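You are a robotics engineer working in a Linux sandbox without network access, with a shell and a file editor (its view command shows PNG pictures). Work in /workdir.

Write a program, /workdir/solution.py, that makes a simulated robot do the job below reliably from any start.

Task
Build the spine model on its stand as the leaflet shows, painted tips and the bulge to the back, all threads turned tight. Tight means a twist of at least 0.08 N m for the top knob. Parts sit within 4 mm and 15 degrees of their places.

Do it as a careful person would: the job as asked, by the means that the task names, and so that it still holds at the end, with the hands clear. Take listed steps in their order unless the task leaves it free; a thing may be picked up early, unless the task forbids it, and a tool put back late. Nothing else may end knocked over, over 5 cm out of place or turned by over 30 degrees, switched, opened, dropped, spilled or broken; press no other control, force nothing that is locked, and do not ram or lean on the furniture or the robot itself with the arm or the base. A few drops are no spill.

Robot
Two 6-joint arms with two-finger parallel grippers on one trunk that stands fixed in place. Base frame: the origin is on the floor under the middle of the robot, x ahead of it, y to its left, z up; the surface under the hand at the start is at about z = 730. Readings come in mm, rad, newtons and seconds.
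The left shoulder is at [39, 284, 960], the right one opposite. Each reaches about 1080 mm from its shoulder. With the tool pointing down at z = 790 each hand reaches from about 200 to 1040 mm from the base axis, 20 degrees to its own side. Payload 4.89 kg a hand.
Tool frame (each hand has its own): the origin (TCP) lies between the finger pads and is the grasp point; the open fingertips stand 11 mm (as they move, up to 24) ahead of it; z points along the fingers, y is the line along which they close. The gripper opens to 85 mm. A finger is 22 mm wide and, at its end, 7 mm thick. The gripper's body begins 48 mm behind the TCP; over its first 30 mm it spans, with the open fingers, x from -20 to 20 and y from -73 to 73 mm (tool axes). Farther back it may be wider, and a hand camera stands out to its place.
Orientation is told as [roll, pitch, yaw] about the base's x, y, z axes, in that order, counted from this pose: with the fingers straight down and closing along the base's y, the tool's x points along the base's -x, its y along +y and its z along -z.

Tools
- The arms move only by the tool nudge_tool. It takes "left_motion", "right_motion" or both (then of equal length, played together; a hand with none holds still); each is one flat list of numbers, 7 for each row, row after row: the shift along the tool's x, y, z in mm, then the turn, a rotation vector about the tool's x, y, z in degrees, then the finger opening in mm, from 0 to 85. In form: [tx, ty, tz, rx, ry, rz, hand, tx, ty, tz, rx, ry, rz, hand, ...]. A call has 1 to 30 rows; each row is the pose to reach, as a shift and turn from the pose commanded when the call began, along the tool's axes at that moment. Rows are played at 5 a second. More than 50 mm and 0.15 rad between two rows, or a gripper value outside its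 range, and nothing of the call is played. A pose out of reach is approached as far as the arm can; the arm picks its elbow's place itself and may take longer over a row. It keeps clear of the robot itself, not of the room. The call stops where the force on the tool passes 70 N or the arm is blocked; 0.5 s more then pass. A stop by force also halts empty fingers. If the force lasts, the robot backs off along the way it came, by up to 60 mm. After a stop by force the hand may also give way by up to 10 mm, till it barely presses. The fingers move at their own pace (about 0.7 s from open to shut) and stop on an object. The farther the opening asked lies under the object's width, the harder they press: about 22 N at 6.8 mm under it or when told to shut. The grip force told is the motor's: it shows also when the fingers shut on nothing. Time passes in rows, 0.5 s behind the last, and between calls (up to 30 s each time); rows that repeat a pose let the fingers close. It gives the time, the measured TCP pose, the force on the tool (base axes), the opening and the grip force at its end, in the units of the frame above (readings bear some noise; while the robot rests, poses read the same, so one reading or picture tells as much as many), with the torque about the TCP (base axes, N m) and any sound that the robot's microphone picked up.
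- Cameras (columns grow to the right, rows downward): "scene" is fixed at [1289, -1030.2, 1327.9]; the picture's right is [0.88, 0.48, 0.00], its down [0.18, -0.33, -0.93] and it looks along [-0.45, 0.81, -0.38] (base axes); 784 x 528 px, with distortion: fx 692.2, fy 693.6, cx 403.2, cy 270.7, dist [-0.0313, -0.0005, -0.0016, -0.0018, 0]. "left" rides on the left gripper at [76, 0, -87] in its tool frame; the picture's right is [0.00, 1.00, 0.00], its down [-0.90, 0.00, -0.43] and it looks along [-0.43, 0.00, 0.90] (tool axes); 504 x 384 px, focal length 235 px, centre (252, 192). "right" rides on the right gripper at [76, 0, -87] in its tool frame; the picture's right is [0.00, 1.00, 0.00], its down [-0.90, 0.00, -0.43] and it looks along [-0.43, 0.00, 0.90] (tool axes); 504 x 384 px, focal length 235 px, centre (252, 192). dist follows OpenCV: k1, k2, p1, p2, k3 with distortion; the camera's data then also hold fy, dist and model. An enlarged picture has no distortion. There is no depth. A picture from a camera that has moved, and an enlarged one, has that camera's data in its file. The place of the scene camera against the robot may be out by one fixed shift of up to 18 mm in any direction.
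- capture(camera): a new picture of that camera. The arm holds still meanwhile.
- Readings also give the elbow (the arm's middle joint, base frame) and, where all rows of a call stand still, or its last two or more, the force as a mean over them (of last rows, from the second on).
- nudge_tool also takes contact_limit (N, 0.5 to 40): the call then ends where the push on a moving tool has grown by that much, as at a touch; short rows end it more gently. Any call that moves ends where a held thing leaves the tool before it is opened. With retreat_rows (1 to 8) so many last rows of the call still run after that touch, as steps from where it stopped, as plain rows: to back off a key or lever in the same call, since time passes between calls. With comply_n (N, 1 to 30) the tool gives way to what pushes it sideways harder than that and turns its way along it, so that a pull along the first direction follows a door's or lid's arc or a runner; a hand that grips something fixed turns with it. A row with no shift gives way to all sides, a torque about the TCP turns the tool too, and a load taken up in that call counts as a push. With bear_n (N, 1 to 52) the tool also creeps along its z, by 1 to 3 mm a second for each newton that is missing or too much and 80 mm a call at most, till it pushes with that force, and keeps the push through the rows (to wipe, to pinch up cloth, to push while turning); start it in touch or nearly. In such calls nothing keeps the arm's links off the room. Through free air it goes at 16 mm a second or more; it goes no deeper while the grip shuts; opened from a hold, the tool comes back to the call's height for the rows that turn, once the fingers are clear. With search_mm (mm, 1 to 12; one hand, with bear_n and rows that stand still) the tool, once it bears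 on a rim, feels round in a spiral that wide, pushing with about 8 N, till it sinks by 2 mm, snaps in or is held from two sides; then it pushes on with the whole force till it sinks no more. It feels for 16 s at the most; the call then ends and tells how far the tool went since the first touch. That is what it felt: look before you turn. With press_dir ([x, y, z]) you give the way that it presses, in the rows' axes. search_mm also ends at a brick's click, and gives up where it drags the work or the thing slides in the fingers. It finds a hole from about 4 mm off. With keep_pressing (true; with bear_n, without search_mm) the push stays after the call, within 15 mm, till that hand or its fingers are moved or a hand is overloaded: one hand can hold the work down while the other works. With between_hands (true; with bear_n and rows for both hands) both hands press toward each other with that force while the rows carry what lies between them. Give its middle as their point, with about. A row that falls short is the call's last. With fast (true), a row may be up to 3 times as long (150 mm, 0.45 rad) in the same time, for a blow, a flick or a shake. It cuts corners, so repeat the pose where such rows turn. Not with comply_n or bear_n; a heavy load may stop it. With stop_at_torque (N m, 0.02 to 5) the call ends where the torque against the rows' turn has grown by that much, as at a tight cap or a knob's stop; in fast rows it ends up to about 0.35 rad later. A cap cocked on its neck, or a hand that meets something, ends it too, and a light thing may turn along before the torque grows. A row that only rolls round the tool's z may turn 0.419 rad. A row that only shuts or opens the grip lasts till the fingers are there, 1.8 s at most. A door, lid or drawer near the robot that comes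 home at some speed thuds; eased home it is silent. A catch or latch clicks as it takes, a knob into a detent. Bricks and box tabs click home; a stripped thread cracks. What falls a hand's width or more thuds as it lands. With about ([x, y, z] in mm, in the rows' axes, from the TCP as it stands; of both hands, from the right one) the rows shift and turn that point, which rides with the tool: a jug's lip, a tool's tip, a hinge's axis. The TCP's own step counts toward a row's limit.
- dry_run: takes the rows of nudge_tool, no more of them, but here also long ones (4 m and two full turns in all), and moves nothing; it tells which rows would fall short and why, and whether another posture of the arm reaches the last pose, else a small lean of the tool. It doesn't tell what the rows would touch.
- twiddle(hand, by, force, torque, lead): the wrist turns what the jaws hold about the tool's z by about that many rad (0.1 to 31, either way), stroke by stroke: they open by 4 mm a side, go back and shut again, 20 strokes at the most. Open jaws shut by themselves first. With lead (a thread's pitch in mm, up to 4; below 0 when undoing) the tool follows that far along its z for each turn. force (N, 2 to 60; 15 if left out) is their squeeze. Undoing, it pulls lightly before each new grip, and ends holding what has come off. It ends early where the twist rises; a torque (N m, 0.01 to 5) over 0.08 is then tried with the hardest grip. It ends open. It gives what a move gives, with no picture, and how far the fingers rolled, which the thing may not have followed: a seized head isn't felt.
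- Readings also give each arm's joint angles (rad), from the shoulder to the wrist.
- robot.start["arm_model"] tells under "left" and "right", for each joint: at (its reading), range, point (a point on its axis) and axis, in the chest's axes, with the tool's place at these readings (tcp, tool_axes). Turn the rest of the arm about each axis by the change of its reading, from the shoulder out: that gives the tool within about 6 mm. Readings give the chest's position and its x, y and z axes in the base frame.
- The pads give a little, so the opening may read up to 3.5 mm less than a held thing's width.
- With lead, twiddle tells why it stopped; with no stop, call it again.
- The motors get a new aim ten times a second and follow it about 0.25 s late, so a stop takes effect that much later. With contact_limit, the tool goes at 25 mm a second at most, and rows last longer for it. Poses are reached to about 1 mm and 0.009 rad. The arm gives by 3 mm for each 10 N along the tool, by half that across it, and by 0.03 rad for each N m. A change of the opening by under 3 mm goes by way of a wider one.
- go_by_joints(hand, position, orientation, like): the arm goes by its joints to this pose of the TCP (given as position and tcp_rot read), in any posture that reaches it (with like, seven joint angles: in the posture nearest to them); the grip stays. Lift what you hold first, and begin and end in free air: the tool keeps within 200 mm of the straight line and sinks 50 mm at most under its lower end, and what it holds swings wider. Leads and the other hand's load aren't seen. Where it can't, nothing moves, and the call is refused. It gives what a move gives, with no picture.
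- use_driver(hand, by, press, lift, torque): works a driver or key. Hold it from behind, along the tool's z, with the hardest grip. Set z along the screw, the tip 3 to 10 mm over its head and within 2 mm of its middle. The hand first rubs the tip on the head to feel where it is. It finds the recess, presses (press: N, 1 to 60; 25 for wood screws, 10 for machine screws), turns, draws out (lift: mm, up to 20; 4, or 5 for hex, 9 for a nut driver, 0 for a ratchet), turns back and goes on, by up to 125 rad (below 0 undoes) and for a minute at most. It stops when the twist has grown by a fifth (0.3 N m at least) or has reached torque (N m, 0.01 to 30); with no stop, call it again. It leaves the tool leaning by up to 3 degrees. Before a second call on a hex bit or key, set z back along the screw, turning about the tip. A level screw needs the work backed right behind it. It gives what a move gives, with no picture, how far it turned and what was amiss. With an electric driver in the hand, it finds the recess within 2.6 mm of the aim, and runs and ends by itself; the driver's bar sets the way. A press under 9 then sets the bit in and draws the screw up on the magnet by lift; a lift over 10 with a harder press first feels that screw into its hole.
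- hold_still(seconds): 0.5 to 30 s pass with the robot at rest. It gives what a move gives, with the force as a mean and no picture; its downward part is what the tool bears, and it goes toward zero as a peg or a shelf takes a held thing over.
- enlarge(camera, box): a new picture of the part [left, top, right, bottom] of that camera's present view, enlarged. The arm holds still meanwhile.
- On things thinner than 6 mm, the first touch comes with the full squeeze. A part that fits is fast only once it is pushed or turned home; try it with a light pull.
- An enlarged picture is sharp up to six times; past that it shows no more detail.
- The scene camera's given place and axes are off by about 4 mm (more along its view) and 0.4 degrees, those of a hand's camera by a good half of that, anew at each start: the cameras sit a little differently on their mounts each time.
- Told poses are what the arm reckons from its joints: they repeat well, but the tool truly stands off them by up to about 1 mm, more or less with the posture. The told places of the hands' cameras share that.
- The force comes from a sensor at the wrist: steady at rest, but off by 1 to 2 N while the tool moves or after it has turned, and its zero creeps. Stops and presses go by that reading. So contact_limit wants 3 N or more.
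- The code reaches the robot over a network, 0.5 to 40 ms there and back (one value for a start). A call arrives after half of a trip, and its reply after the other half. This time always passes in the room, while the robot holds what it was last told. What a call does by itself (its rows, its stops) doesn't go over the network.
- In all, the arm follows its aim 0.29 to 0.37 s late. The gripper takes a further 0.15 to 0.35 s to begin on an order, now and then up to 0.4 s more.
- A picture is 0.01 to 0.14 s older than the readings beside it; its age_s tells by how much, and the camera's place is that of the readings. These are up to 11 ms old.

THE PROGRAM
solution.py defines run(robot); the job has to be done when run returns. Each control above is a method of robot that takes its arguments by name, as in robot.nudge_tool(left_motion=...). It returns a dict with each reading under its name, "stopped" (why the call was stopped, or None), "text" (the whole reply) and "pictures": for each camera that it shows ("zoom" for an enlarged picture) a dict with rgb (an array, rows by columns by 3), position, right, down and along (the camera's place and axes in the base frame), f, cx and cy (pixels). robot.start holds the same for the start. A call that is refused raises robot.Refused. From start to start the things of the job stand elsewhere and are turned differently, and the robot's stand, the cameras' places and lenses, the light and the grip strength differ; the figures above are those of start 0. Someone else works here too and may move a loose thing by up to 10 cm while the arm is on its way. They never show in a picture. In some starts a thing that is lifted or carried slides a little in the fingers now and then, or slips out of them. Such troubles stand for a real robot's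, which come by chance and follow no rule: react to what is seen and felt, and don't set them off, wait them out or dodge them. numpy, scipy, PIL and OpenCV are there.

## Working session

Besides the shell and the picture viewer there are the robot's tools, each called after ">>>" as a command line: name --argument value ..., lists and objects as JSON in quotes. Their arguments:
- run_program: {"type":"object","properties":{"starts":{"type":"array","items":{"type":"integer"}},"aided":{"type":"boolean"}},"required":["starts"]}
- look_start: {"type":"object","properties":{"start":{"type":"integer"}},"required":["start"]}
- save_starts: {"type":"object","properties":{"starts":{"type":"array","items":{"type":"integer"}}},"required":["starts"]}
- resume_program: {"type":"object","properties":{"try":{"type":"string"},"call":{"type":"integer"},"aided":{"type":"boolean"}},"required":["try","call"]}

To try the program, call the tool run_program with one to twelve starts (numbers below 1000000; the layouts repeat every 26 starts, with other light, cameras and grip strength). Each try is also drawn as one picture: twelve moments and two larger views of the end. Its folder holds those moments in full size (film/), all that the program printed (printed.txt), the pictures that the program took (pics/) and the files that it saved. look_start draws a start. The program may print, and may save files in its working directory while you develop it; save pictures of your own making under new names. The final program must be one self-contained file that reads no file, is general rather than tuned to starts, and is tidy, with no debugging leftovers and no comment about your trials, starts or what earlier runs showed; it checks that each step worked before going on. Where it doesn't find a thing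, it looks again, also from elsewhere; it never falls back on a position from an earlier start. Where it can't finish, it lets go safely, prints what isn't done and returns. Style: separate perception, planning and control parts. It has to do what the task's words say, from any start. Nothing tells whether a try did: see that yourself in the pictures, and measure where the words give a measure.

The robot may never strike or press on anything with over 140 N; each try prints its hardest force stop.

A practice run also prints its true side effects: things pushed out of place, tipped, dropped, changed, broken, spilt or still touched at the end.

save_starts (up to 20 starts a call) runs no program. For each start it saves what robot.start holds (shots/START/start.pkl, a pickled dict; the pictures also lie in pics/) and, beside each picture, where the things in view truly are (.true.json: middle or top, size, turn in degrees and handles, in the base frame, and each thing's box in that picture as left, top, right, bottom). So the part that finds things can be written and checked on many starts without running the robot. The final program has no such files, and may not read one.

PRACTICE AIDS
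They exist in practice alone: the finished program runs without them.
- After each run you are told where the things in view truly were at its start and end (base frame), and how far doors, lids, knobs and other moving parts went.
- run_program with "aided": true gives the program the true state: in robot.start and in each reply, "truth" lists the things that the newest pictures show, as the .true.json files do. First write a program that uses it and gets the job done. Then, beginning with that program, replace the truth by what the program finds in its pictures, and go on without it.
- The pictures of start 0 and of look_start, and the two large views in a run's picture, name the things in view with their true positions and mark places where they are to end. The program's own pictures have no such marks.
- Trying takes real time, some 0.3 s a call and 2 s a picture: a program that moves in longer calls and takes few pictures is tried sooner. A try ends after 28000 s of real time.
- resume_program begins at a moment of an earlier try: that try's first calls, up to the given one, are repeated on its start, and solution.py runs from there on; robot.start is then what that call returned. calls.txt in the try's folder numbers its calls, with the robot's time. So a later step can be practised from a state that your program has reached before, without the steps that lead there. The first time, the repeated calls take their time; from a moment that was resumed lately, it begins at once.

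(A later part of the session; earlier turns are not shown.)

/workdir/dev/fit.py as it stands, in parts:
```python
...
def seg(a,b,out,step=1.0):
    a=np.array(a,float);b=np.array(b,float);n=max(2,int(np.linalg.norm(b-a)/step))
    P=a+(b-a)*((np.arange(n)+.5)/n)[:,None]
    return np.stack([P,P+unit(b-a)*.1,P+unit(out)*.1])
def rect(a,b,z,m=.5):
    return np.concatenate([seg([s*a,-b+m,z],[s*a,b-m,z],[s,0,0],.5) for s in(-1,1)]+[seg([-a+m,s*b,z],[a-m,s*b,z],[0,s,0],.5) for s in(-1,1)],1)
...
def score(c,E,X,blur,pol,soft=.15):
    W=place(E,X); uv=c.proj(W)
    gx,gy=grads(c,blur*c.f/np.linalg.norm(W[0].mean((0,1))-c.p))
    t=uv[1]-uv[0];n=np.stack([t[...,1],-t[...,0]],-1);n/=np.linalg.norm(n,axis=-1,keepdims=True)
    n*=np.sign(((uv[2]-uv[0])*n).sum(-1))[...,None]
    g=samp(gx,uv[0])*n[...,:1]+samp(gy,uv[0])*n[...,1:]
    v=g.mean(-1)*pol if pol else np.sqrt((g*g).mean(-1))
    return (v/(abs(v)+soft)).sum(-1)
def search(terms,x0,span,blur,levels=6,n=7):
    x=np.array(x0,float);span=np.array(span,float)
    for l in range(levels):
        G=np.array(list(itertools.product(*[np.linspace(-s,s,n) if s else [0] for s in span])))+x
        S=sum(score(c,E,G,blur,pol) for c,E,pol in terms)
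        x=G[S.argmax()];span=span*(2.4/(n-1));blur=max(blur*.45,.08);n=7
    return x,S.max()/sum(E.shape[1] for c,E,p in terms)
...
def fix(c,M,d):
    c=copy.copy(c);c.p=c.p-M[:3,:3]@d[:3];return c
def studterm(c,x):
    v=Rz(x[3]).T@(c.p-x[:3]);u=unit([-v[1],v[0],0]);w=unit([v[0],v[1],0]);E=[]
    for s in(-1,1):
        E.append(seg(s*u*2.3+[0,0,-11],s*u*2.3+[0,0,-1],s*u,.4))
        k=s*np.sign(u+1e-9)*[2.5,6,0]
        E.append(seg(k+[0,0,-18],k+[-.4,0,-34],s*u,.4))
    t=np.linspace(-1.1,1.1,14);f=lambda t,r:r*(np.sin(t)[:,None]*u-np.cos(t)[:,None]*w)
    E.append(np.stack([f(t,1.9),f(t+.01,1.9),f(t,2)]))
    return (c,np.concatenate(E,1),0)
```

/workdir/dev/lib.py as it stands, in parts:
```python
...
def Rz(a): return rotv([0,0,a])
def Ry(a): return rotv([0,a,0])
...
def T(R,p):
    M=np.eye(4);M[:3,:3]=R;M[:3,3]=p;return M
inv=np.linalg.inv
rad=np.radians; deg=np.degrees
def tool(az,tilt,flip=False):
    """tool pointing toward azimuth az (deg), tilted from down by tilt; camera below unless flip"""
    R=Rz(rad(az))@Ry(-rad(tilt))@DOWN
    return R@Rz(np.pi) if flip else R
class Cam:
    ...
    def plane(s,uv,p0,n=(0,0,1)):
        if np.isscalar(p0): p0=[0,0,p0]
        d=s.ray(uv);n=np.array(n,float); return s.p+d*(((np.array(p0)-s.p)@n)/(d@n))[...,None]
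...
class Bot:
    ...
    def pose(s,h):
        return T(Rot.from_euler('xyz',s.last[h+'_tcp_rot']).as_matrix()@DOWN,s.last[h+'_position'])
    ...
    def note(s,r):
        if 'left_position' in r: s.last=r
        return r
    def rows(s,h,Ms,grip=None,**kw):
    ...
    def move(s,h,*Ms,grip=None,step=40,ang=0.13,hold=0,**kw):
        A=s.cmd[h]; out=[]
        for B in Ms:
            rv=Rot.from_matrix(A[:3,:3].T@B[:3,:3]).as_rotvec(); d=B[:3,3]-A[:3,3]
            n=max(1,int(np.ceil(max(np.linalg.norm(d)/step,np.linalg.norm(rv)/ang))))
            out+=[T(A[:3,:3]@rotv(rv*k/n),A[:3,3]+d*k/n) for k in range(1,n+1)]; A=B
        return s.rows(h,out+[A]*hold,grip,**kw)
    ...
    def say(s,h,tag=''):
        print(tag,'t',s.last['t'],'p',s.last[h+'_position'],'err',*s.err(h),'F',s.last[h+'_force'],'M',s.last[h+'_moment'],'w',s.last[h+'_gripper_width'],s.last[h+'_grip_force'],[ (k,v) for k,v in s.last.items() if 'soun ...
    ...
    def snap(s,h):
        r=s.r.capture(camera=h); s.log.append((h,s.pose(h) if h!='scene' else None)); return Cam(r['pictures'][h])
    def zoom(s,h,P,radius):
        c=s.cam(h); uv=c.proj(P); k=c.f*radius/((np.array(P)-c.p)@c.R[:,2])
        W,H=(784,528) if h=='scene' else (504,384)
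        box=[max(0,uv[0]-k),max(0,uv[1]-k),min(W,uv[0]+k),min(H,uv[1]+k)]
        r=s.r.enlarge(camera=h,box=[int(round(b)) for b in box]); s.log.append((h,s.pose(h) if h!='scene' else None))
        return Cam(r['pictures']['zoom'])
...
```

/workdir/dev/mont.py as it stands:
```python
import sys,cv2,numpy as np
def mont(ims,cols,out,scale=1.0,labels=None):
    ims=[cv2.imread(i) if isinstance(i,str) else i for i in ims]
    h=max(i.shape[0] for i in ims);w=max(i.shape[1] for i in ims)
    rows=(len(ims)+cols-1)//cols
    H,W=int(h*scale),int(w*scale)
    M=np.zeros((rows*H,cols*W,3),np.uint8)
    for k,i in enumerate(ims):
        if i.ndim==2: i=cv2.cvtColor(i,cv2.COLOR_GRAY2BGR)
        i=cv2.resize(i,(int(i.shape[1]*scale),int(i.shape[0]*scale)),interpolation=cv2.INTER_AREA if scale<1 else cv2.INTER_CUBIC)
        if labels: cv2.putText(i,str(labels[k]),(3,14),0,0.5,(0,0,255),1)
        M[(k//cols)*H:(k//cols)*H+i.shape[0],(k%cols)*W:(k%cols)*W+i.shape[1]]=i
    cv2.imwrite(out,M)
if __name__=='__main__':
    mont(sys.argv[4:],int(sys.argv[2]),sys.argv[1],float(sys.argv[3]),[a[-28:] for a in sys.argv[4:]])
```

View /workdir/view/a.png

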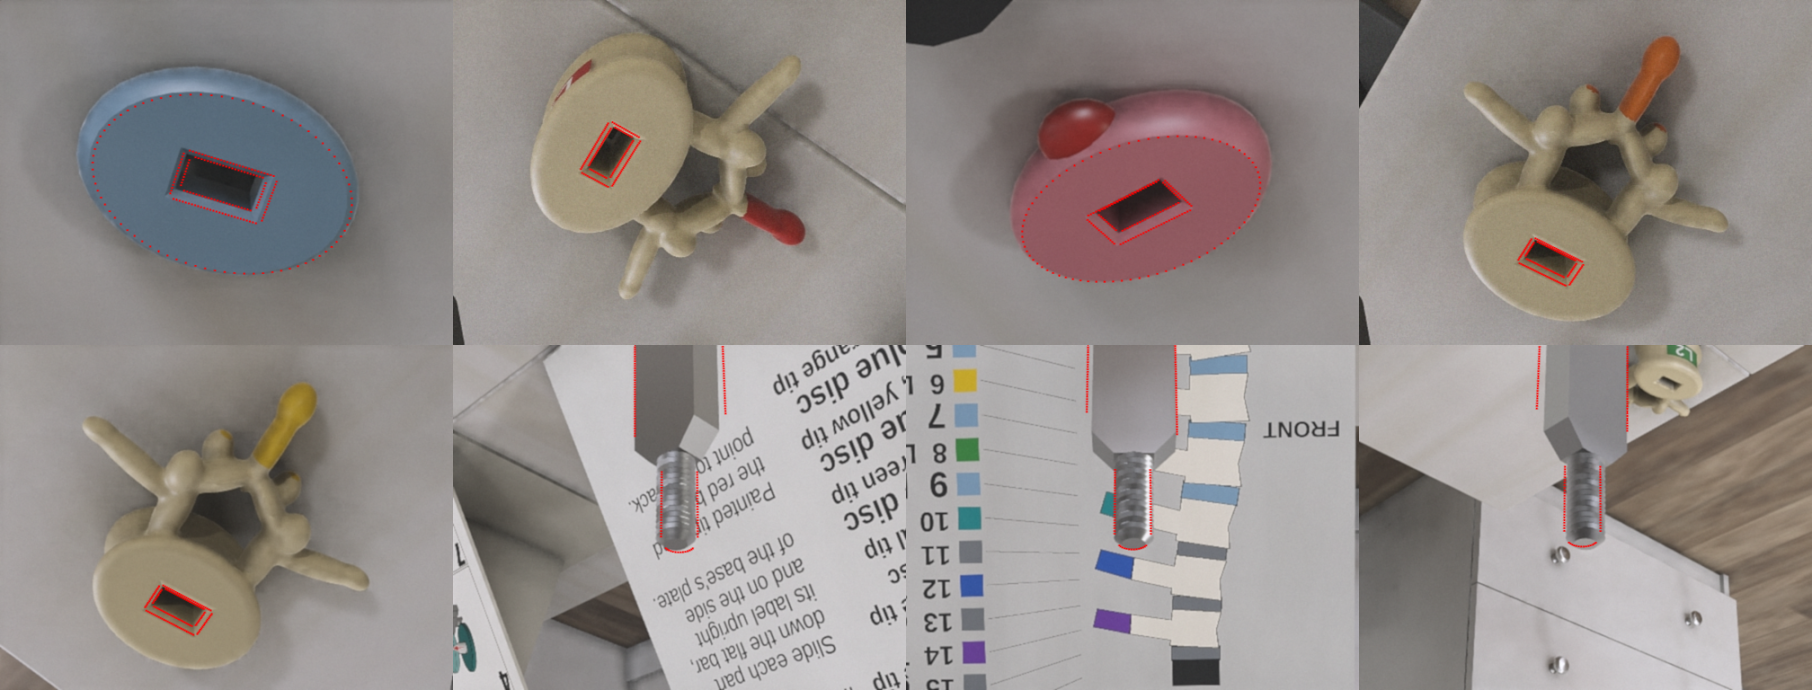

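View /workdir/view/b.png

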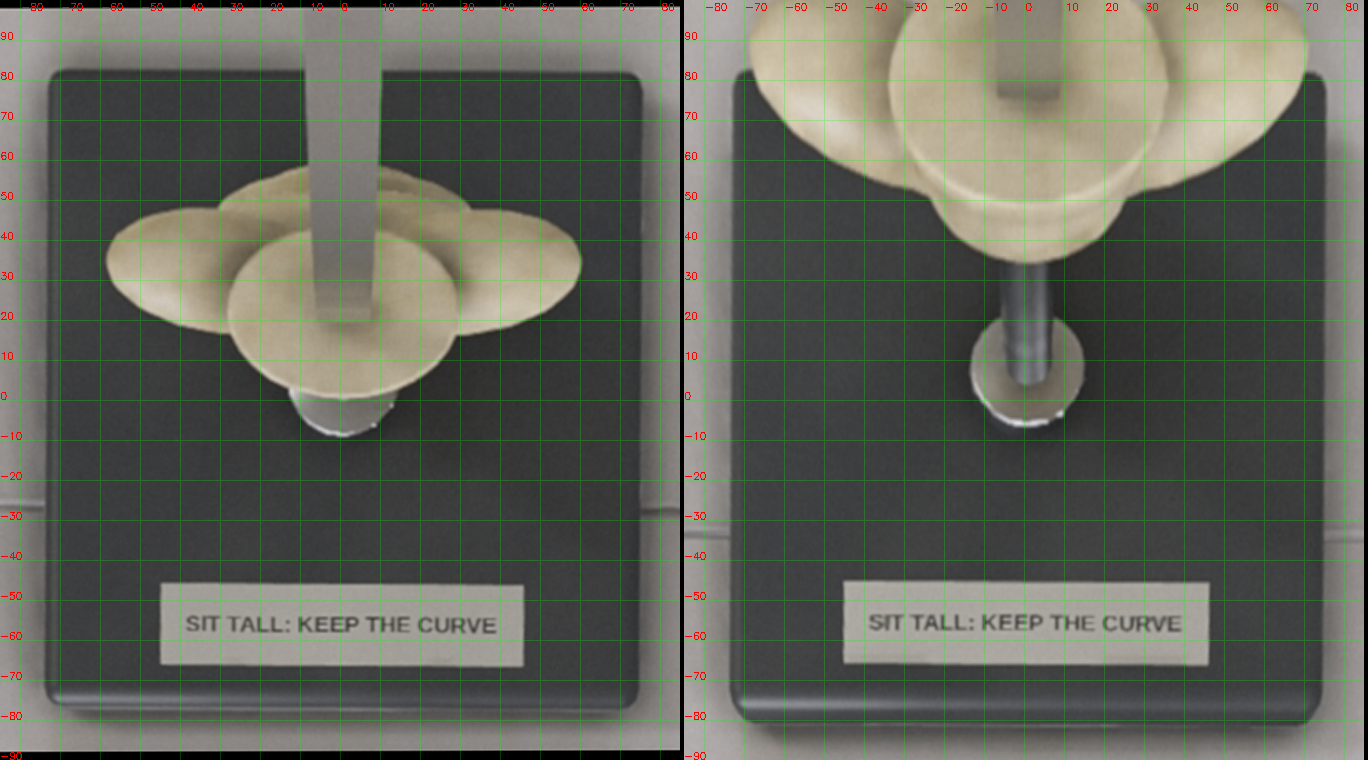

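```bash
cd /workdir && sed -i 's/def studterm(c,x):/def studterm(c,x,hb=(2.3,5.5),r=2.3):/; s/s\*u\*2.3/s*u*r/g; s/\*\[2.5,6,0\]/*[*hb,0]/' dev/fit.py && python3 - <<'E'
import sys,time; sys.path.insert(0,'dev')
from fit import *
D=pickle.load(open('runs/005_start4/D.pkl','rb'))
cal={'left':np.array([-1.32,1.27,-.14]),'right':np.array([.34,-.07,-1.14])}
x0=np.array([752,22.5,1074,rad(44.6)])
for hb in [(2.5,5.5),(2.25,5.5),(2,5.5),(2.25,5.3),(2.25,5.7)]:
    terms=[studterm(fix(D['stud',a][2],D['stud',a][1],cal['right']),x0,hb) for a in(0,45,90)]
    print(hb,search(terms,x0,[3,3,3,0],.4,n=11))
x,_=search([studterm(fix(D['stud',a][2],D['stud',a][1],cal['right']),x0) for a in(0,45,90)],x0,[3,3,3,0],.4,n=11)
# bar profile from the side pictures: near narrow face
d='runs/004_start4/pics/'
R=tool(-45,70)
g=np.array([[1076,0],[1064,0],[1050,-.2],[1040,-.5],[1030,-1.2],[1020,-2.2],[1010,-3.5],[1000,-4.8],[990,-6.2],[980,-7.7],[970,-9.2],[960,-10.7],[950,-12],[940,-13.2],[930,-14.1],[920,-14.7],[910,-15.2],[900,-15.4],[890,-15.2],[880,-14.8],[870,-14],[860,-12.9],[850,-11.3],[840,-9.3],[830,-7],[820,-4.5],[816,-3.5]])[::-1]
out=[]
for n,zs in [('010',range(1055,1035,-5)),('011',range(1050,960,-5)),('012',range(980,890,-5)),('015',range(985,895,-5)),('016',range(910,820,-5)),('017',range(845,815,-5))]:
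    c=fix(Cam(d+n+'_zoom'),T(R,[0,0,0]),cal['left']); row=[]
    for z in zs:
        f=lambda z:np.interp(z,g[:,0],g[:,1])
        E=np.concatenate([seg([f(z-3)+s*2.25,5.5,z-3],[f(z+3)+s*2.25,5.5,z+3],[s,0,0],.3) for s in(-1,1)],1)
        ds=np.arange(-1.5,1.5,.03);X=np.zeros((len(ds),4));X[:,:2]=x[:2]+ds[:,None]*Rz(x[3])[:2,0];X[:,3]=x[3]
        o=ds[score(c,E,X,.15,0).argmax()]; row.append((z,round(float(f(z)+o),2)))
    print(n,row); out+=row
pickle.dump(out,open('dev/prof.pkl','wb'))
c=fix(Cam(d+'017_zoom'),T(R,[0,0,0]),cal['left'])
print(Rz(x[3]).T@(c.plane([(1538-1359)/.9,(563-345)/.9],x[:3]+5.5*Rz(x[3])[:,1],Rz(x[3])[:,1])-x[:3]*[1,1,0]))
E
```

```text
(2.5, 5.5) (array([ 751.63,   22.73, 1074.11,    0.78]), np.float64(0.3581396126285857))
(2.25, 5.5) (array([ 751.63,   22.7 , 1074.13,    0.78]), np.float64(0.3882318306351066))
(2, 5.5) (array([ 751.47,   22.58, 1073.96,    0.78]), np.float64(0.3382875493828174))
(2.25, 5.3) (array([ 751.65,   22.6 , 1074.14,    0.78]), np.float64(0.3454388665501116))
(2.25, 5.7) (array([ 751.62,   22.7 , 1074.16,    0.78]), np.float64(0.3759540256687179))
010 [(1055, -1.18), (1050, -1.28), (1045, -1.4), (1040, -1.61)]
011 [(1050, -1.37), (1045, -1.46), (1040, -1.64), (1035, -1.99), (1030, -2.16), (1025, -2.39), (1020, -3.49), (1015, -3.87), (1010, -4.4), (1005, -5.14), (1000, -5.76), (995, -6.4), (990, -7.13), (985, -7.91), (980, -8.72), (975, -9.5), (970, -10.28), (965, -11.03)]
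012 [(980, -8.6), (975, -9.38), (970, -10.13), (965, -10.88), (960, -11.72), (955, -12.55), (950, -13.38), (945, -13.95), (940, -14.55), (935, -14.88), (930, -15.39), (925, -15.72), (920, -16.11), (915, -16.45), (910, -16.7), (905, -16.8), (900, -16.9), (895, -15.63)]
015 [(985, -7.19), (980, -7.97), (975, -8.78), (970, -9.59), (965, -10.34), (960, -11.15), (955, -11.86), (950, -12.63), (945, -13.26), (940, -13.83), (935, -14.31), (930, -14.79), (925, -15.15), (920, -15.51), (915, -15.85), (910, -16.19), (905, -16.14), (900, -15.25)]
016 [(910, -16.22), (905, -16.14), (900, -15.31), (895, -15.21), (890, -15.23), (885, -16.02), (880, -15.91), (875, -15.63), (870, -15.11), (865, -14.5), (860, -14.07), (855, -13.42), (850, -12.68), (845, -11.68), (840, -9.72), (835, -9.65), (830, -8.5), (825, -7.25)]
017 [(845, -11.68), (840, -9.63), (835, -9.65), (830, -8.5), (825, -7.25), (820, -6.0)]
[ -4.88   5.5  815.83]
```

```bash
cd /workdir && python3 - <<'E'
import numpy as np
from scipy.optimize import least_squares
np.set_printoptions(precision=2,suppress=True,linewidth=170)
g=np.array([[1054,-0.03],[1049,-0.15],[1039,-0.48],[1029,-1.1],[1019,-2.2],[1009,-3.3],[999,-4.6],[989,-6.0],[979,-7.55],[969,-9.1],[959,-10.6],[949,-12.15],[939,-13.35],[929,-14.3],[919,-15.0],[909,-15.6],[899,-15.75],[879,-15.4],[869,-14.65],[859,-13.6],[849,-12.15],[839,-10.2],[829,-8.0],[819,-5.5],[815,-4.4]])
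for K in ([0,12,90,110,262],[0,12,55,105,140,200,262]):
  def cur(a):
    s=np.arange(0,263,.5);t=np.radians(np.interp(s,K,[0,0,*a]))
    return s,1074-np.cumsum(np.cos(t))*.5,-np.cumsum(np.sin(t))*.5
  def res(a):
    s,z,x=cur(a);return np.interp(g[:,0],z[::-1],x[::-1])-g[:,1]
  r=least_squares(res,np.zeros(len(K)-2));print(r.x,r.fun)
  s,z,x=cur(r.x);print(np.interp(815.1,z[::-1],s[::-1]))
E
cat > solution.py <<'E'
import sys; sys.path.insert(0,'/workdir/dev')
from fit import *
def at_cam(R,c): return T(R,np.array(c)-R@[76,0,-87])
SS=np.arange(0,280,.5);TT=rad(np.interp(SS,[0,12,55,105,140,200,262],[0,0,6.3,9.4,6,-3,-16.3]))
ZZ=-np.cumsum(np.cos(TT))*.5+.5;XX=-np.cumsum(np.sin(TT))*.5
STAND=T(Rz(rad(44.6)),[751.63,22.7,1074.1])
def bar(s,h):
    m=s-h/2
    if m<0: return STAND@T(np.eye(3),[0,0,-s])
    return STAND@T(Ry(np.interp(m,SS,TT)),[np.interp(m,SS,XX),0,np.interp(m,SS,ZZ)])@T(np.eye(3),[0,0,-h/2])
def tip(w): return 11+np.sqrt(57.2**2-(w/2-5.5)**2)-np.sqrt(57.2**2-37**2)
def grasp(w,th=40,cl=1.0):
    R=tool(0,th);return T(R,np.array([0,0,cl])-R@[11,0,tip(w)])
def run(robot):
    b=Bot(robot); h='right'; cal=np.array([.34,-.07,-1.14])
    def lift(M,z):
        M=M.copy();M[2,3]=z;return M
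    S=STAND[:3,3];L=STAND[:3,1]
    b.move('left',at_cam(tool(-45,60),S+L*260))
    seat=260.5
    for name,xy,yaw,H,w in [('large',(746,-149),2,10,45),('yellow',(601,-71),59,28,44),('small',(824,-163),17,8,37)]:
        x0=np.array([*xy,730+H,rad(yaw)])
        if H>12: x0[:2]-=22*Rz(x0[3])[:2,0]
        M=at_cam(tool(yaw,0),x0[:3]+[0,0,150]-Rz(x0[3])[:,0]*35)
        b.move(h,lift(M,b.cmd[h][2,3]),M,hold=1,grip=85)
        c=fix(b.zoom(h,x0[:3],28),b.pose(h),cal)
        x,sc=search([(c,rect(3,6.3,-1.3),1),(c,rect(4.3,7.6,0),0)],x0,[3,3,0,.05],.5,n=9);print(name,x,sc)
        G=T(Rz(x[3]),[x[0],x[1],730])@grasp(w)
        b.move(h,lift(G,800),lift(G,G[2,3]+8),grip=w+16,step=25); b.say(h,'pre')
        b.move(h,G,step=2,contact_limit=4); b.say(h,'down')
        b.move(h,G,grip=w-10); b.say(h,'shut')
        P=T(Rz(x[3]),[x[0],x[1],730]); hold=inv(P)@b.pose(h); hold[1,3]=0
        b.zoom(h,P[:3,3]+[0,0,H/2],30);b.zoom('scene',P[:3,3],50)
        b.move(h,lift(G,800),step=15); b.say(h,'lifted')
        A=bar(-25,H)@hold; A0=A.copy();A0[:3,3]-=STAND[:3,0]*110
        b.move(h,lift(A0,800),A0,A,bar(-3,H)@hold,hold=1); b.say(h,'over')
        b.zoom(h,S+[0,0,3+H/2],30);b.zoom('left',S,30)
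        b.move(h,bar(4,H)@hold,step=1,contact_limit=4); b.say(h,'in')
        for s0,s1 in [(4,30),(30,80),(80,130),(130,180),(180,seat-6)]:
            r=b.rows(h,[bar(s,H)@hold for s in np.linspace(s0,s1,14)[1:]],contact_limit=12); b.say(h,s1)
            if r['stopped']: return
        r=b.rows(h,[bar(s,H)@hold for s in np.arange(seat-5,seat+6,.7)],contact_limit=3); b.say(h,'seat')
        print((inv(bar(seat,H))@b.pose(h)@inv(hold))[:3,3])
        P=bar(seat,H)[:3,3]
        b.zoom(h,P+[0,0,H/2],30);b.zoom('scene',P+[0,0,30],90)
        b.move(h,b.cmd[h],grip=w+16); b.say(h,'open')
        B=b.cmd[h]@T(np.eye(3),[0,0,-30]);C=B.copy();C[:3,3]-=STAND[:3,0]*90
        b.move(h,B,step=10);b.zoom(h,P+[0,0,H/2],30);b.move(h,C,lift(C,900))
        seat-=H
    x=np.array([914,-181,730.]);G=T(tool(11,0),x+[0,0,tip(27)+1.5])
    b.move(h,lift(G,900),lift(G,770),grip=45);b.move(h,G,step=3,contact_limit=4);b.move(h,G,grip=17);b.say(h,'knob')
    G2=T(tool(30,0),S+[0,0,tip(27)+1.5+3])
    b.move(h,lift(G,850),T(tool(30,0),[750,-130,900]),T(tool(30,0),[750,-130,1110]),lift(G2,1110),G2,hold=1);b.say(h,'knob over')
    b.zoom(h,S,30);b.zoom('left',S,30)
    b.move(h,G2@T(np.eye(3),[0,0,9]),step=.7,contact_limit=3);b.say(h,'knob on')
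    b.zoom('left',S,30)
    for i in range(5):
        r=b.note(robot.twiddle(hand=h,by=25,lead=.8,torque=.15,force=15));b.say(h,'tw');print(r['stopped'],[l for l in r['text'].split('\n') if not l.startswith(('left_','right_','chest'))])
        b.zoom('left',S,30)
        if r['stopped']: break
E
```

```text
[  9.46  10.64 -14.82] [-0.03 -0.02 -0.07 -0.04  0.26  0.34  0.41  0.36  0.26  0.03 -0.29 -0.3  -0.36 -0.37 -0.34 -0.11 -0.04  0.33  0.38  0.42  0.37  0.11 -0.08 -0.26 -0.35]
260.3637267892904
[  5.98   9.63   6.05  -3.69 -16.92] [-0.04 -0.05 -0.15 -0.2  -0.03 -0.04  0.02  0.05  0.1   0.02 -0.08  0.06  0.03 -0.06 -0.11  0.02 -0.02  0.11  0.04  0.04  0.02 -0.11 -0.1   0.02  0.08]
260.4466723357109
```

>>> run_program --starts '[4]' --aided true

```text
start 4: the program ran to its end; ended at 162 s after 83 calls; force stops 0; side effects: none; picture: runs/006_start4/film.png
truly, at the start (base frame, mm): large disc middle [746.0, -149.0, 735.0], turned -88.0 degrees; red marked vertebra middle [596.0, 111.0, 745.0], turned -133.0 degrees; bulging disc middle [952.0, -138.0, 735.0], turned 146.0 degrees; orange marked vertebra middle [472.0, 160.0, 745.0], turned -40.0 degrees; large disc middle [721.0, -233.0, 735.0], turned 165.0 degrees; yellow marked vertebra middle [601.0, -71.0, 744.0], turned -31.0 degrees; large disc middle [843.0, -74.0, 735.0], turned 174.0 degrees; green marked vertebra middle [715.0, 415.0, 744.0], turned -34.0 degrees; large disc middle [905.0, -45.0, 735.0], turned -64.0 degrees; teal marked vertebra middle [678.0, 183.0, 743.0], turned -128.0 degrees; small disc middle [824.0, -163.0, 734.0], turned 107.0 degrees; blue marked vertebra middle [493.0, 8.0, 742.0], turned -34.0 degrees; small disc middle [960.0, -1.0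, 734.0], turned 100.0 degrees; purple marked vertebra middle [753.0, 262.0, 741.0], turned 56.0 degrees; small disc middle [917.0, 52.0, 734.0], turned -13.0 degrees; top knob middle [914.0, -181.0, 737.0], turned -4.0 degrees
truly, at the end (base frame, mm): large disc middle [747.0, 19.0, 818.0], turned -45.0 degrees; red marked vertebra middle [596.0, 111.0, 745.0], turned -133.0 degrees; bulging disc middle [952.0, -138.0, 735.0], turned 146.0 degrees; orange marked vertebra middle [472.0, 160.0, 745.0], turned -40.0 degrees; large disc middle [721.0, -233.0, 735.0], turned 165.0 degrees; yellow marked vertebra middle [759.0, 31.0, 844.0], turned -45.0 degrees; large disc middle [843.0, -74.0, 735.0], turned 174.0 degrees; green marked vertebra middle [715.0, 415.0, 744.0], turned -34.0 degrees; large disc middle [905.0, -45.0, 735.0], turned -64.0 degrees; teal marked vertebra middle [678.0, 183.0, 743.0], turned -128.0 degrees; small disc middle [742.0, 14.0, 854.0], turned 135.0 degrees; blue marked vertebra middle [493.0, 8.0, 742.0], turned -34.0 degrees; small disc middle [960.0, -1.0, 734.0], turned 100.0 degrees; purple marked vertebra middle [753.0, 262.0, 741.0], turned 56.0 degrees; small disc middle [917.0, 52.0, 734.0], turned -13.0 degrees; top knob middle [723.0, -77.0, 741.0], turned -113.0 degrees
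] M [0.0, -0.03, 0.0] w 53.3 0.0 []
shut t 94.4 p [815.2, -168.2, 755.4] err [-3.4 -3.1 -0.4] [-0.25  0.35 -0.28] F [0.1, 0.1, 0.5] M [-0.01, 0.01, -0.02] w 37.2 27.9 []
lifted t 95.8 p [815.4, -168.0, 799.4] err [-3.2 -2.9 -0.6] [-0.25  0.35 -0.28] F [0.1, -0.4, -0.9] M [0.08, -0.07, 0.05] w 37.2 28.0 []
over t 100.3 p [743.4, 14.1, 1101.7] err [-0.7 -1.2 -0.8] [-0.34  0.23 -0.33] F [0.5, -0.4, -1.2] M [0.13, -0.01, 0.08] w 37.2 27.3 []
in t 102.5 p [743.5, 14.3, 1094.6] err [-0.6 -1.  -0.9] [-0.42  0.31 -0.27] F [0.0, -0.1, -0.1] M [0.02, 0.0, 0.0] w 37.2 28.2 []
30 t 105.8 p [744.0, 14.7, 1069.5] err [-0.4 -0.9 -0.4] [-0.07  0.27 -0.32] F [-0.3, -0.3, -0.1] M [0.05, -0.06, 0.01] w 37.2 28.0 []
80 t 109.1 p [742.5, 13.1, 1020.4] err [-0.1 -0.7 -0.6] [-0.31  0.21 -0.09] F [2.1, 1.2, 0.7] M [0.05, 0.03, 0.04] w 37.2 28.3 []
130 t 112.5 p [737.0, 8.1, 971.4] err [-0.3 -0.5 -0.1] [-0.03  0.41  0.01] F [4.5, 4.9, 0.7] M [0.09, -0.1, -0.02] w 37.2 27.5 []
180 t 115.8 p [732.6, 3.9, 920.7] err [-0.3 -0.3  0.1] [-0.12  0.   -0.21] F [4.7, 5.7, 2.0] M [0.08, -0.13, -0.03] w 37.2 27.7 []
216.5 t 119.1 p [732.0, 3.8, 884.3] err [-0.3  0.2  1.5] [-0.04 -0.1   0.01] F [5.6, 6.2, 2.8] M [0.1, -0.19, -0.08] w 37.2 27.5 []
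STOP stopped in row 16 (right hand): the force on the tool changed by as much as was asked; the commanded pose now lies on the row's line, as far along as the tool got
seat t 123.1 p [732.1, 4.0, 873.6] err [0. 0. 0.] [0. 0. 0.] F [3.6, 3.4, 1.4] M [0.09, -0.07, 0.02] w 37.2 27.4 []
[ 0.    0.44 -2.76]
open t 124.9 p [732.2, 4.1, 873.6] err [0.1 0.1 0. ] [-0.05  0.11 -0.07] F [0.2, -0.3, -0.1] M [0.01, 0.02, 0.05] w 52.8 0.1 []
knob t 134.1 p [912.3, -184.0, 755.9] err [-1.7 -3.   0.4] [-0.47  0.32 -0.11] F [0.2, 0.1, -0.3] M [-0.02, 0.04, 0.0] w 26.8 29.5 []
knob over t 138.8 p [751.1, 22.2, 1102.0] err [-0.5 -0.5 -0.6] [-0.39  0.1   0.02] F [0.4, -0.2, -0.8] M [0.03, 0.06, 0.01] w 26.8 28.9 []
STOP stopped in row 8 (right hand): the force on the tool changed by as much as was asked; the commanded pose now lies on the row's line, as far along as the tool got
knob on t 141.0 p [751.3, 21.6, 1099.5] err [0. 0. 0.] [0. 0. 0.] F [-0.2, 0.4, 0.5] M [-0.06, -0.02, 0.01] w 26.8 29.4 []
tw t 162.1 p [751.5, 22.1, 1097.6] err [ 0.2  0.5 -1.9] [ 0.15  0.27 19.88] F [0.1, 0.1, -0.4] M [0.02, 0.02, 0.03] w 0.0 26.5 [('heard', 'thud')]
the grip shut on nothing ['t: 162.1', 'heard: thud', 'fingers rolled: 2.793', 'strokes: 2', 'stopped: the grip shut on nothing']
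```

```bash
cd /workdir && head -38 runs/006_start4/printed.txt | cut -c1-170; python3 dev/mont.py view/a.png 4 0.6 $(ls runs/006_start4/pics/*zoom.png | sed -n '2,6p;9,13p;18,20p;22,24p')
```

```text
large [ 745.85 -149.17  740.      0.03] 0.5230554837926848
pre t 8.4 p [739.7, -149.4, 763.3] err [-0.4 -0.1  0.4] [-0.    0.01  0.12] F [-1.2, 3.3, -0.7] M [-0.3, -0.17, -0.3] w 61.1 0.1 []
down t 9.9 p [739.7, -149.5, 755.3] err [-0.4 -0.2  0.4] [-0.    0.12  0.12] F [-0.1, 0.1, 0.3] M [-0.03, 0.03, 0.0] w 61.1 0.0 []
shut t 11.4 p [739.6, -149.5, 755.3] err [-0.5 -0.2  0.4] [-0.    0.12  0.12] F [0.2, 0.4, 0.4] M [-0.05, 0.05, -0.03] w 45.2 27.7 []
lifted t 13.0 p [739.4, -149.7, 799.3] err [-0.7 -0.4 -0.7] [-0.09  0.12  0.04] F [0.0, -0.3, -0.5] M [0.04, -0.03, 0.01] w 45.2 28.2 []
over t 17.7 p [746.8, 18.0, 1102.3] err [-0.4 -0.3 -0.1] [ 0.02 -0.14  0.02] F [0.8, -0.8, -2.3] M [0.25, -0.03, 0.16] w 45.2 28.1 []
in t 19.9 p [746.8, 18.2, 1095.0] err [-0.4 -0.1 -0.4] [ 0.02 -0.14  0.02] F [-0.2, -0.4, -0.1] M [0.05, -0.03, -0.01] w 45.2 27.8 []
30 t 23.2 p [747.0, 18.5, 1069.0] err [-0.5 -0.1 -0.6] [ 0.07  0.05 -0.07] F [0.2, -0.4, 0.2] M [0.01, 0.04, 0.04] w 45.2 28.5 []
80 t 26.5 p [745.6, 16.7, 1020.1] err [-0.1 -0.1 -0.2] [ 0.2  -0.01 -0.05] F [-0.1, 0.2, -0.1] M [-0.02, -0.02, -0.01] w 45.2 27.5 []
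130 t 29.8 p [740.4, 11.8, 970.3] err [-0.   0.1 -0.5] [0.01 0.32 0.01] F [-0.2, -0.2, -0.5] M [0.03, -0.06, -0.01] w 45.2 28.4 []
180 t 33.1 p [735.2, 7.3, 920.0] err [-0.8 -0.  -0.4] [ 0.1   0.09 -0.03] F [-0.1, 1.0, -0.4] M [-0.11, -0.01, -0.07] w 45.2 27.6 []
254.5 t 36.9 p [737.9, 9.8, 844.5] err [-0.1  0.5  0.1] [-0.04 -0.07  0.07] F [2.1, 2.5, 0.7] M [0.06, -0.14, -0.11] w 45.2 27.9 []
STOP stopped in row 15 (right hand): the force on the tool changed by as much as was asked; the commanded pose now lies on the row's line, as far along as the tool got
seat t 40.4 p [739.0, 11.0, 836.6] err [0. 0. 0.] [0. 0. 0.] F [0.4, 0.6, 0.7] M [0.0, 0.01, 0.01] w 45.2 27.9 []
[ 0.69  0.49 -1.82]
open t 41.8 p [738.1, 10.4, 836.5] err [-0.9 -0.6 -0.1] [0. 0. 0.] F [0.0, 0.3, -0.2] M [-0.02, -0.03, -0.04] w 60.8 0.1 []
yellow [589.98 -89.69 758.     1.02] 0.33743837400429905
pre t 50.2 p [586.2, -95.0, 762.8] err [-0.7 -0.4 -0.2] [0.28 0.03 0.02] F [0.7, -1.3, -0.3] M [0.17, 0.05, 0.12] w 60.3 0.1 []
down t 51.7 p [586.5, -95.1, 754.7] err [-0.4 -0.5 -0.3] [ 0.26 -0.01 -0.13] F [-0.4, -0.3, 0.3] M [0.01, -0.04, -0.02] w 60.3 0.0 []
shut t 53.2 p [586.5, -95.1, 754.8] err [-0.4 -0.5 -0.2] [0.23 0.06 0.02] F [-0.5, -0.2, 0.5] M [-0.01, -0.06, -0.03] w 46.0 32.7 []
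lifted t 54.6 p [586.6, -95.0, 799.5] err [-0.3 -0.4 -0.5] [0.23 0.06 0.02] F [-0.5, 0.4, -1.0] M [0.0, -0.09, -0.07] w 46.0 33.2 []
over t 58.8 p [747.3, 16.6, 1101.3] err [ 0.2 -1.6 -0.6] [0.28 0.03 0.29] F [-0.3, 0.0, 0.3] M [-0.06, 0.02, -0.03] w 46.0 33.1 []
STOP stopped in row 7 (right hand): the force on the tool changed by as much as was asked; the commanded pose now lies on the row's line, as far along as the tool got
in t 60.9 p [747.6, 17.0, 1097.2] err [0. 0. 0.] [0. 0. 0.] F [1.0, 0.8, 0.6] M [0.03, -0.03, 0.0] w 46.0 33.0 []
30 t 64.2 p [746.5, 19.0, 1069.3] err [-0.6  0.8  0.3] [ 0.18  0.   -0.19] F [3.0, 3.3, 0.1] M [0.06, -0.07, 0.01] w 46.0 32.7 []
80 t 67.5 p [745.2, 17.0, 1020.0] err [-0.2  0.4  0.2] [ 0.08 -0.4   0.  ] F [4.4, 3.2, 0.5] M [0.07, -0.07, 0.03] w 46.0 32.8 []
130 t 70.8 p [740.8, 12.7, 971.2] err [0.4 1.  0.8] [ 0.11 -0.09 -0.3 ] F [4.5, 4.7, 0.7] M [0.15, -0.07, 0.05] w 46.0 32.9 []
180 t 74.2 p [736.9, 8.6, 921.4] err [0.8 1.2 1.3] [-0.02 -0.23  0.02] F [5.0, 5.9, 0.7] M [0.02, -0.09, -0.03] w 46.0 33.0 []
244.5 t 77.5 p [737.9, 9.6, 857.4] err [0.7 1.1 3. ] [ 0.02 -0.42  0.02] F [4.8, 5.5, 3.4] M [0.13, -0.24, -0.07] w 46.0 32.5 []
STOP stopped in row 16 (right hand): the force on the tool changed by as much as was asked; the commanded pose now lies on the row's line, as far along as the tool got
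seat t 81.4 p [739.0, 10.6, 847.6] err [0. 0. 0.] [0. 0. 0.] F [2.5, 3.3, 0.1] M [0.15, -0.05, 0.03] w 46.0 32.5 []
[ 2.28  0.19 -0.85]
open t 83.2 p [739.2, 10.6, 847.7] err [0.2 0.  0.1] [0. 0. 0.] F [-0.1, -0.1, -0.3] M [0.04, -0.02, 0.0] w 60.3 0.0 []
small [ 824.76 -163.19  738.      0.3 ] 0.4769279891814595
pre t 91.6 p [815.0, -168.1, 763.5] err [-3.6 -3.  -0.3] [-0.29  0.34 -0.2 ] F [-0.2, -0.2, 1.4] M [-0.04, 0.09, -0.02] w 53.3 0.1 []
down t 93.1 p [815.2, -168.2, 755.3] err [-3.4 -3.1 -0.5] [-0.25  0.35 -0.28] F [-0.4, 0.0, 0.2] M [0.0, -0.03, 0.0] w 53.3 0.0 []
shut t 94.4 p [815.2, -168.2, 755.4] err [-3.4 -3.1 -0.4] [-0.25  0.35 -0.28] F [0.1, 0.1, 0.5] M [-0.01, 0.01, -0.02] w 37.2 27.9 []
lifted t 95.8 p [815.4, -168.0, 799.4] err [-3.2 -2.9 -0.6] [-0.25  0.35 -0.28] F [0.1, -0.4, -0.9] M [0.08, -0.07, 0.05] w 37.2 28.0 []
```

View /workdir/view/a.png

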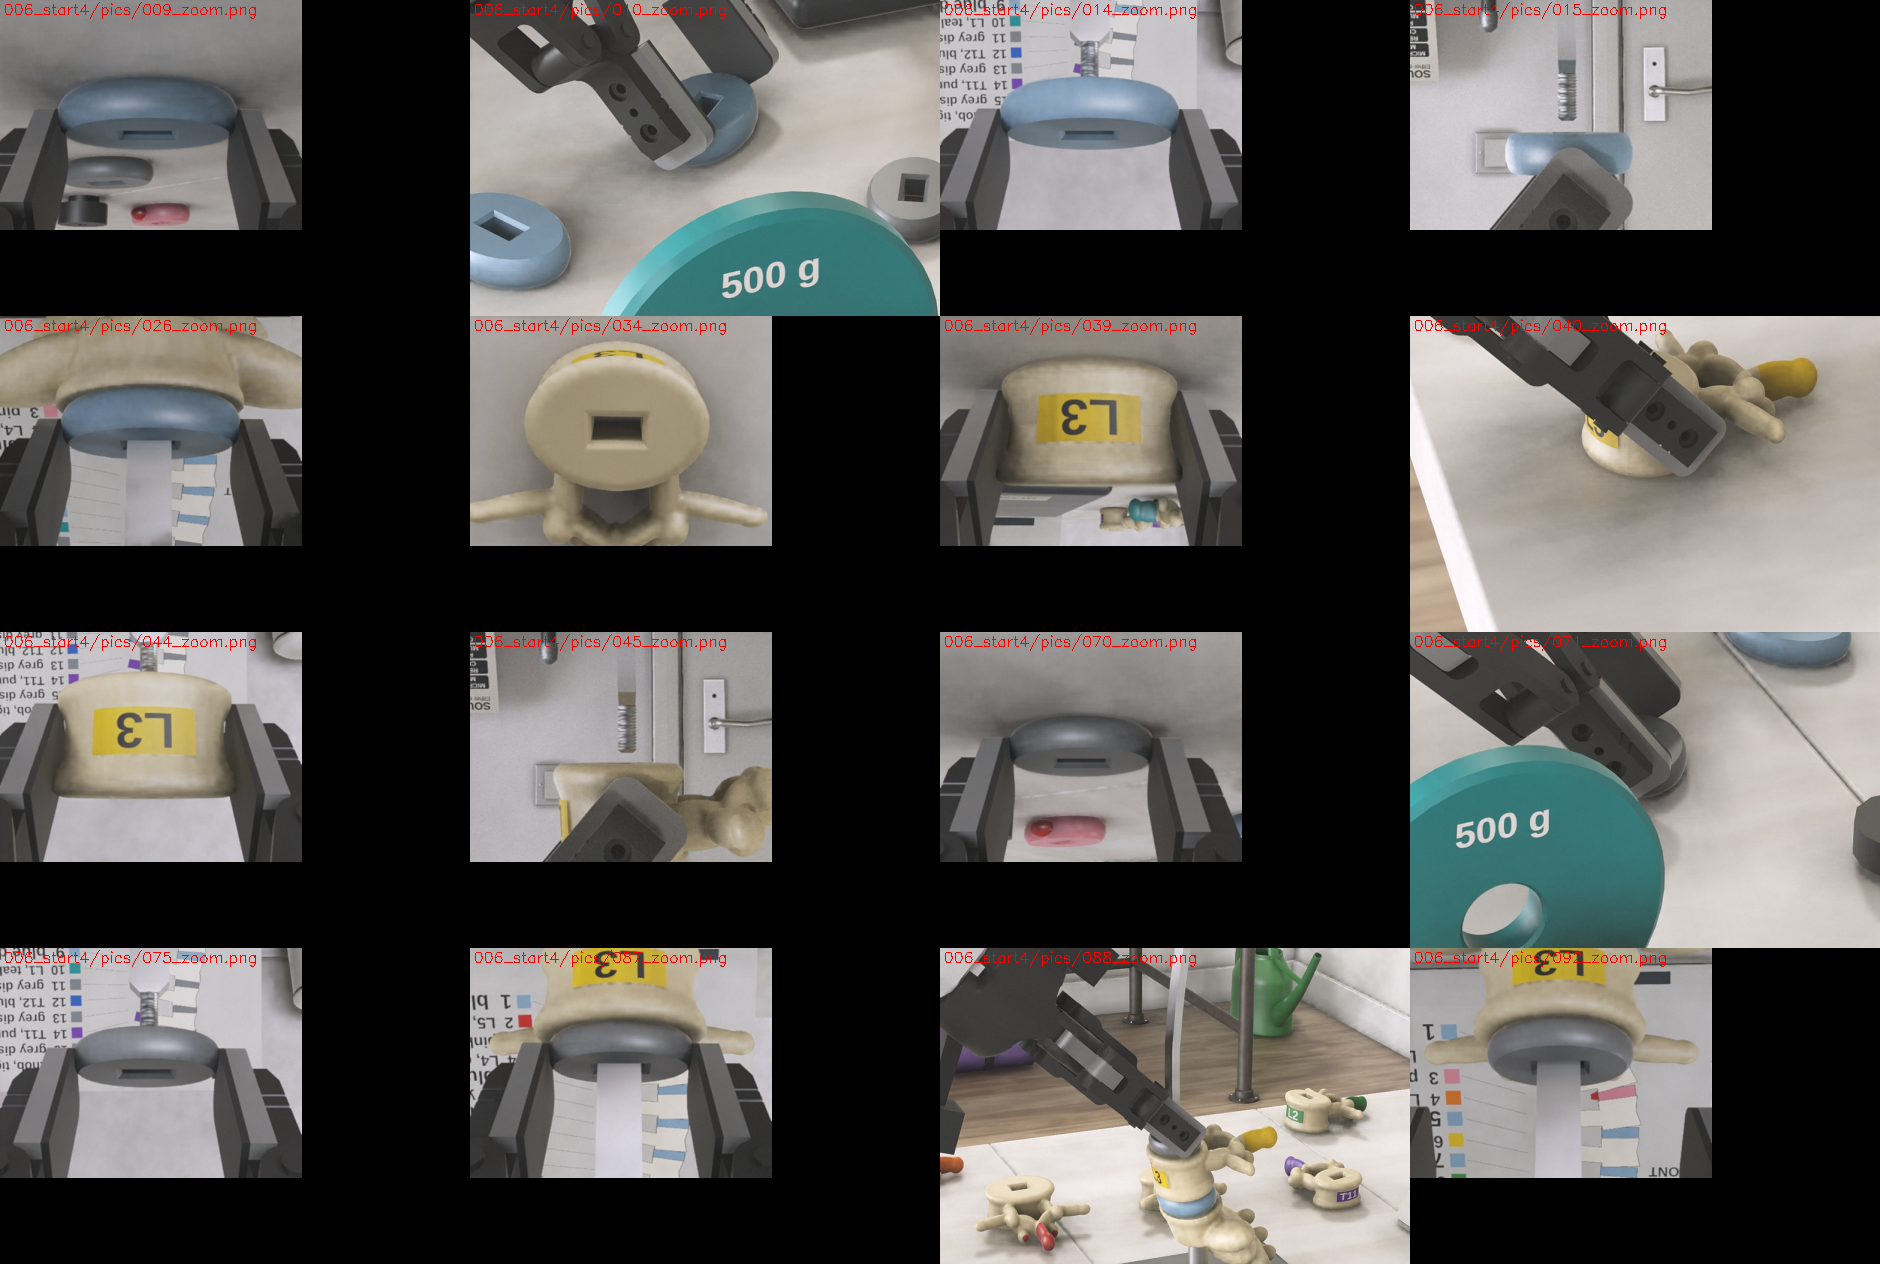

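```bash
cd /workdir && cp solution.py dev/exp_mech.py && cat > solution.py <<'E'
import sys; sys.path.insert(0,'/workdir/dev')
from fit import *
def run(robot):
    b=Bot(robot); D={'truth':robot.start['truth']}
    def keep(k,h,c): D[k]=(h,b.pose(h),c)
    def up(h,z=1150):
        M=b.cmd[h].copy();M[2,3]=z;return M
    for h,s in(('left',1),('right',-1)): b.move(h,up(h),T(tool(0,0),[450,s*430,1150]))
    for h,s in(('left',1),('right',-1)):
        for k in range(7):
            b.move(h,T(tool(0,-5+3*k),[390+62*k,s*(210-60*(k%2)),1150]),hold=2)
            keep((h,k),h,b.snap(h))
            if k in(2,4,5):
                for f in(-1,1): keep((h+'finger',f,k),h,b.zoom(h,(b.pose(h)@[0,f*44,-3,1])[:3],22))
            for i,t in enumerate(D['truth']):
                c=np.array(t['centre'])
                if c[1]*s>=0 and k==min(6,max(0,int((c[0]-330)/62))): keep(('part',i),h,b.zoom(h,c,70))
        b.move(h,T(tool(0,0),[450,s*430,1150]))
    pickle.dump(D,open('D.pkl','wb'))
E
```

```text
(no output)
```

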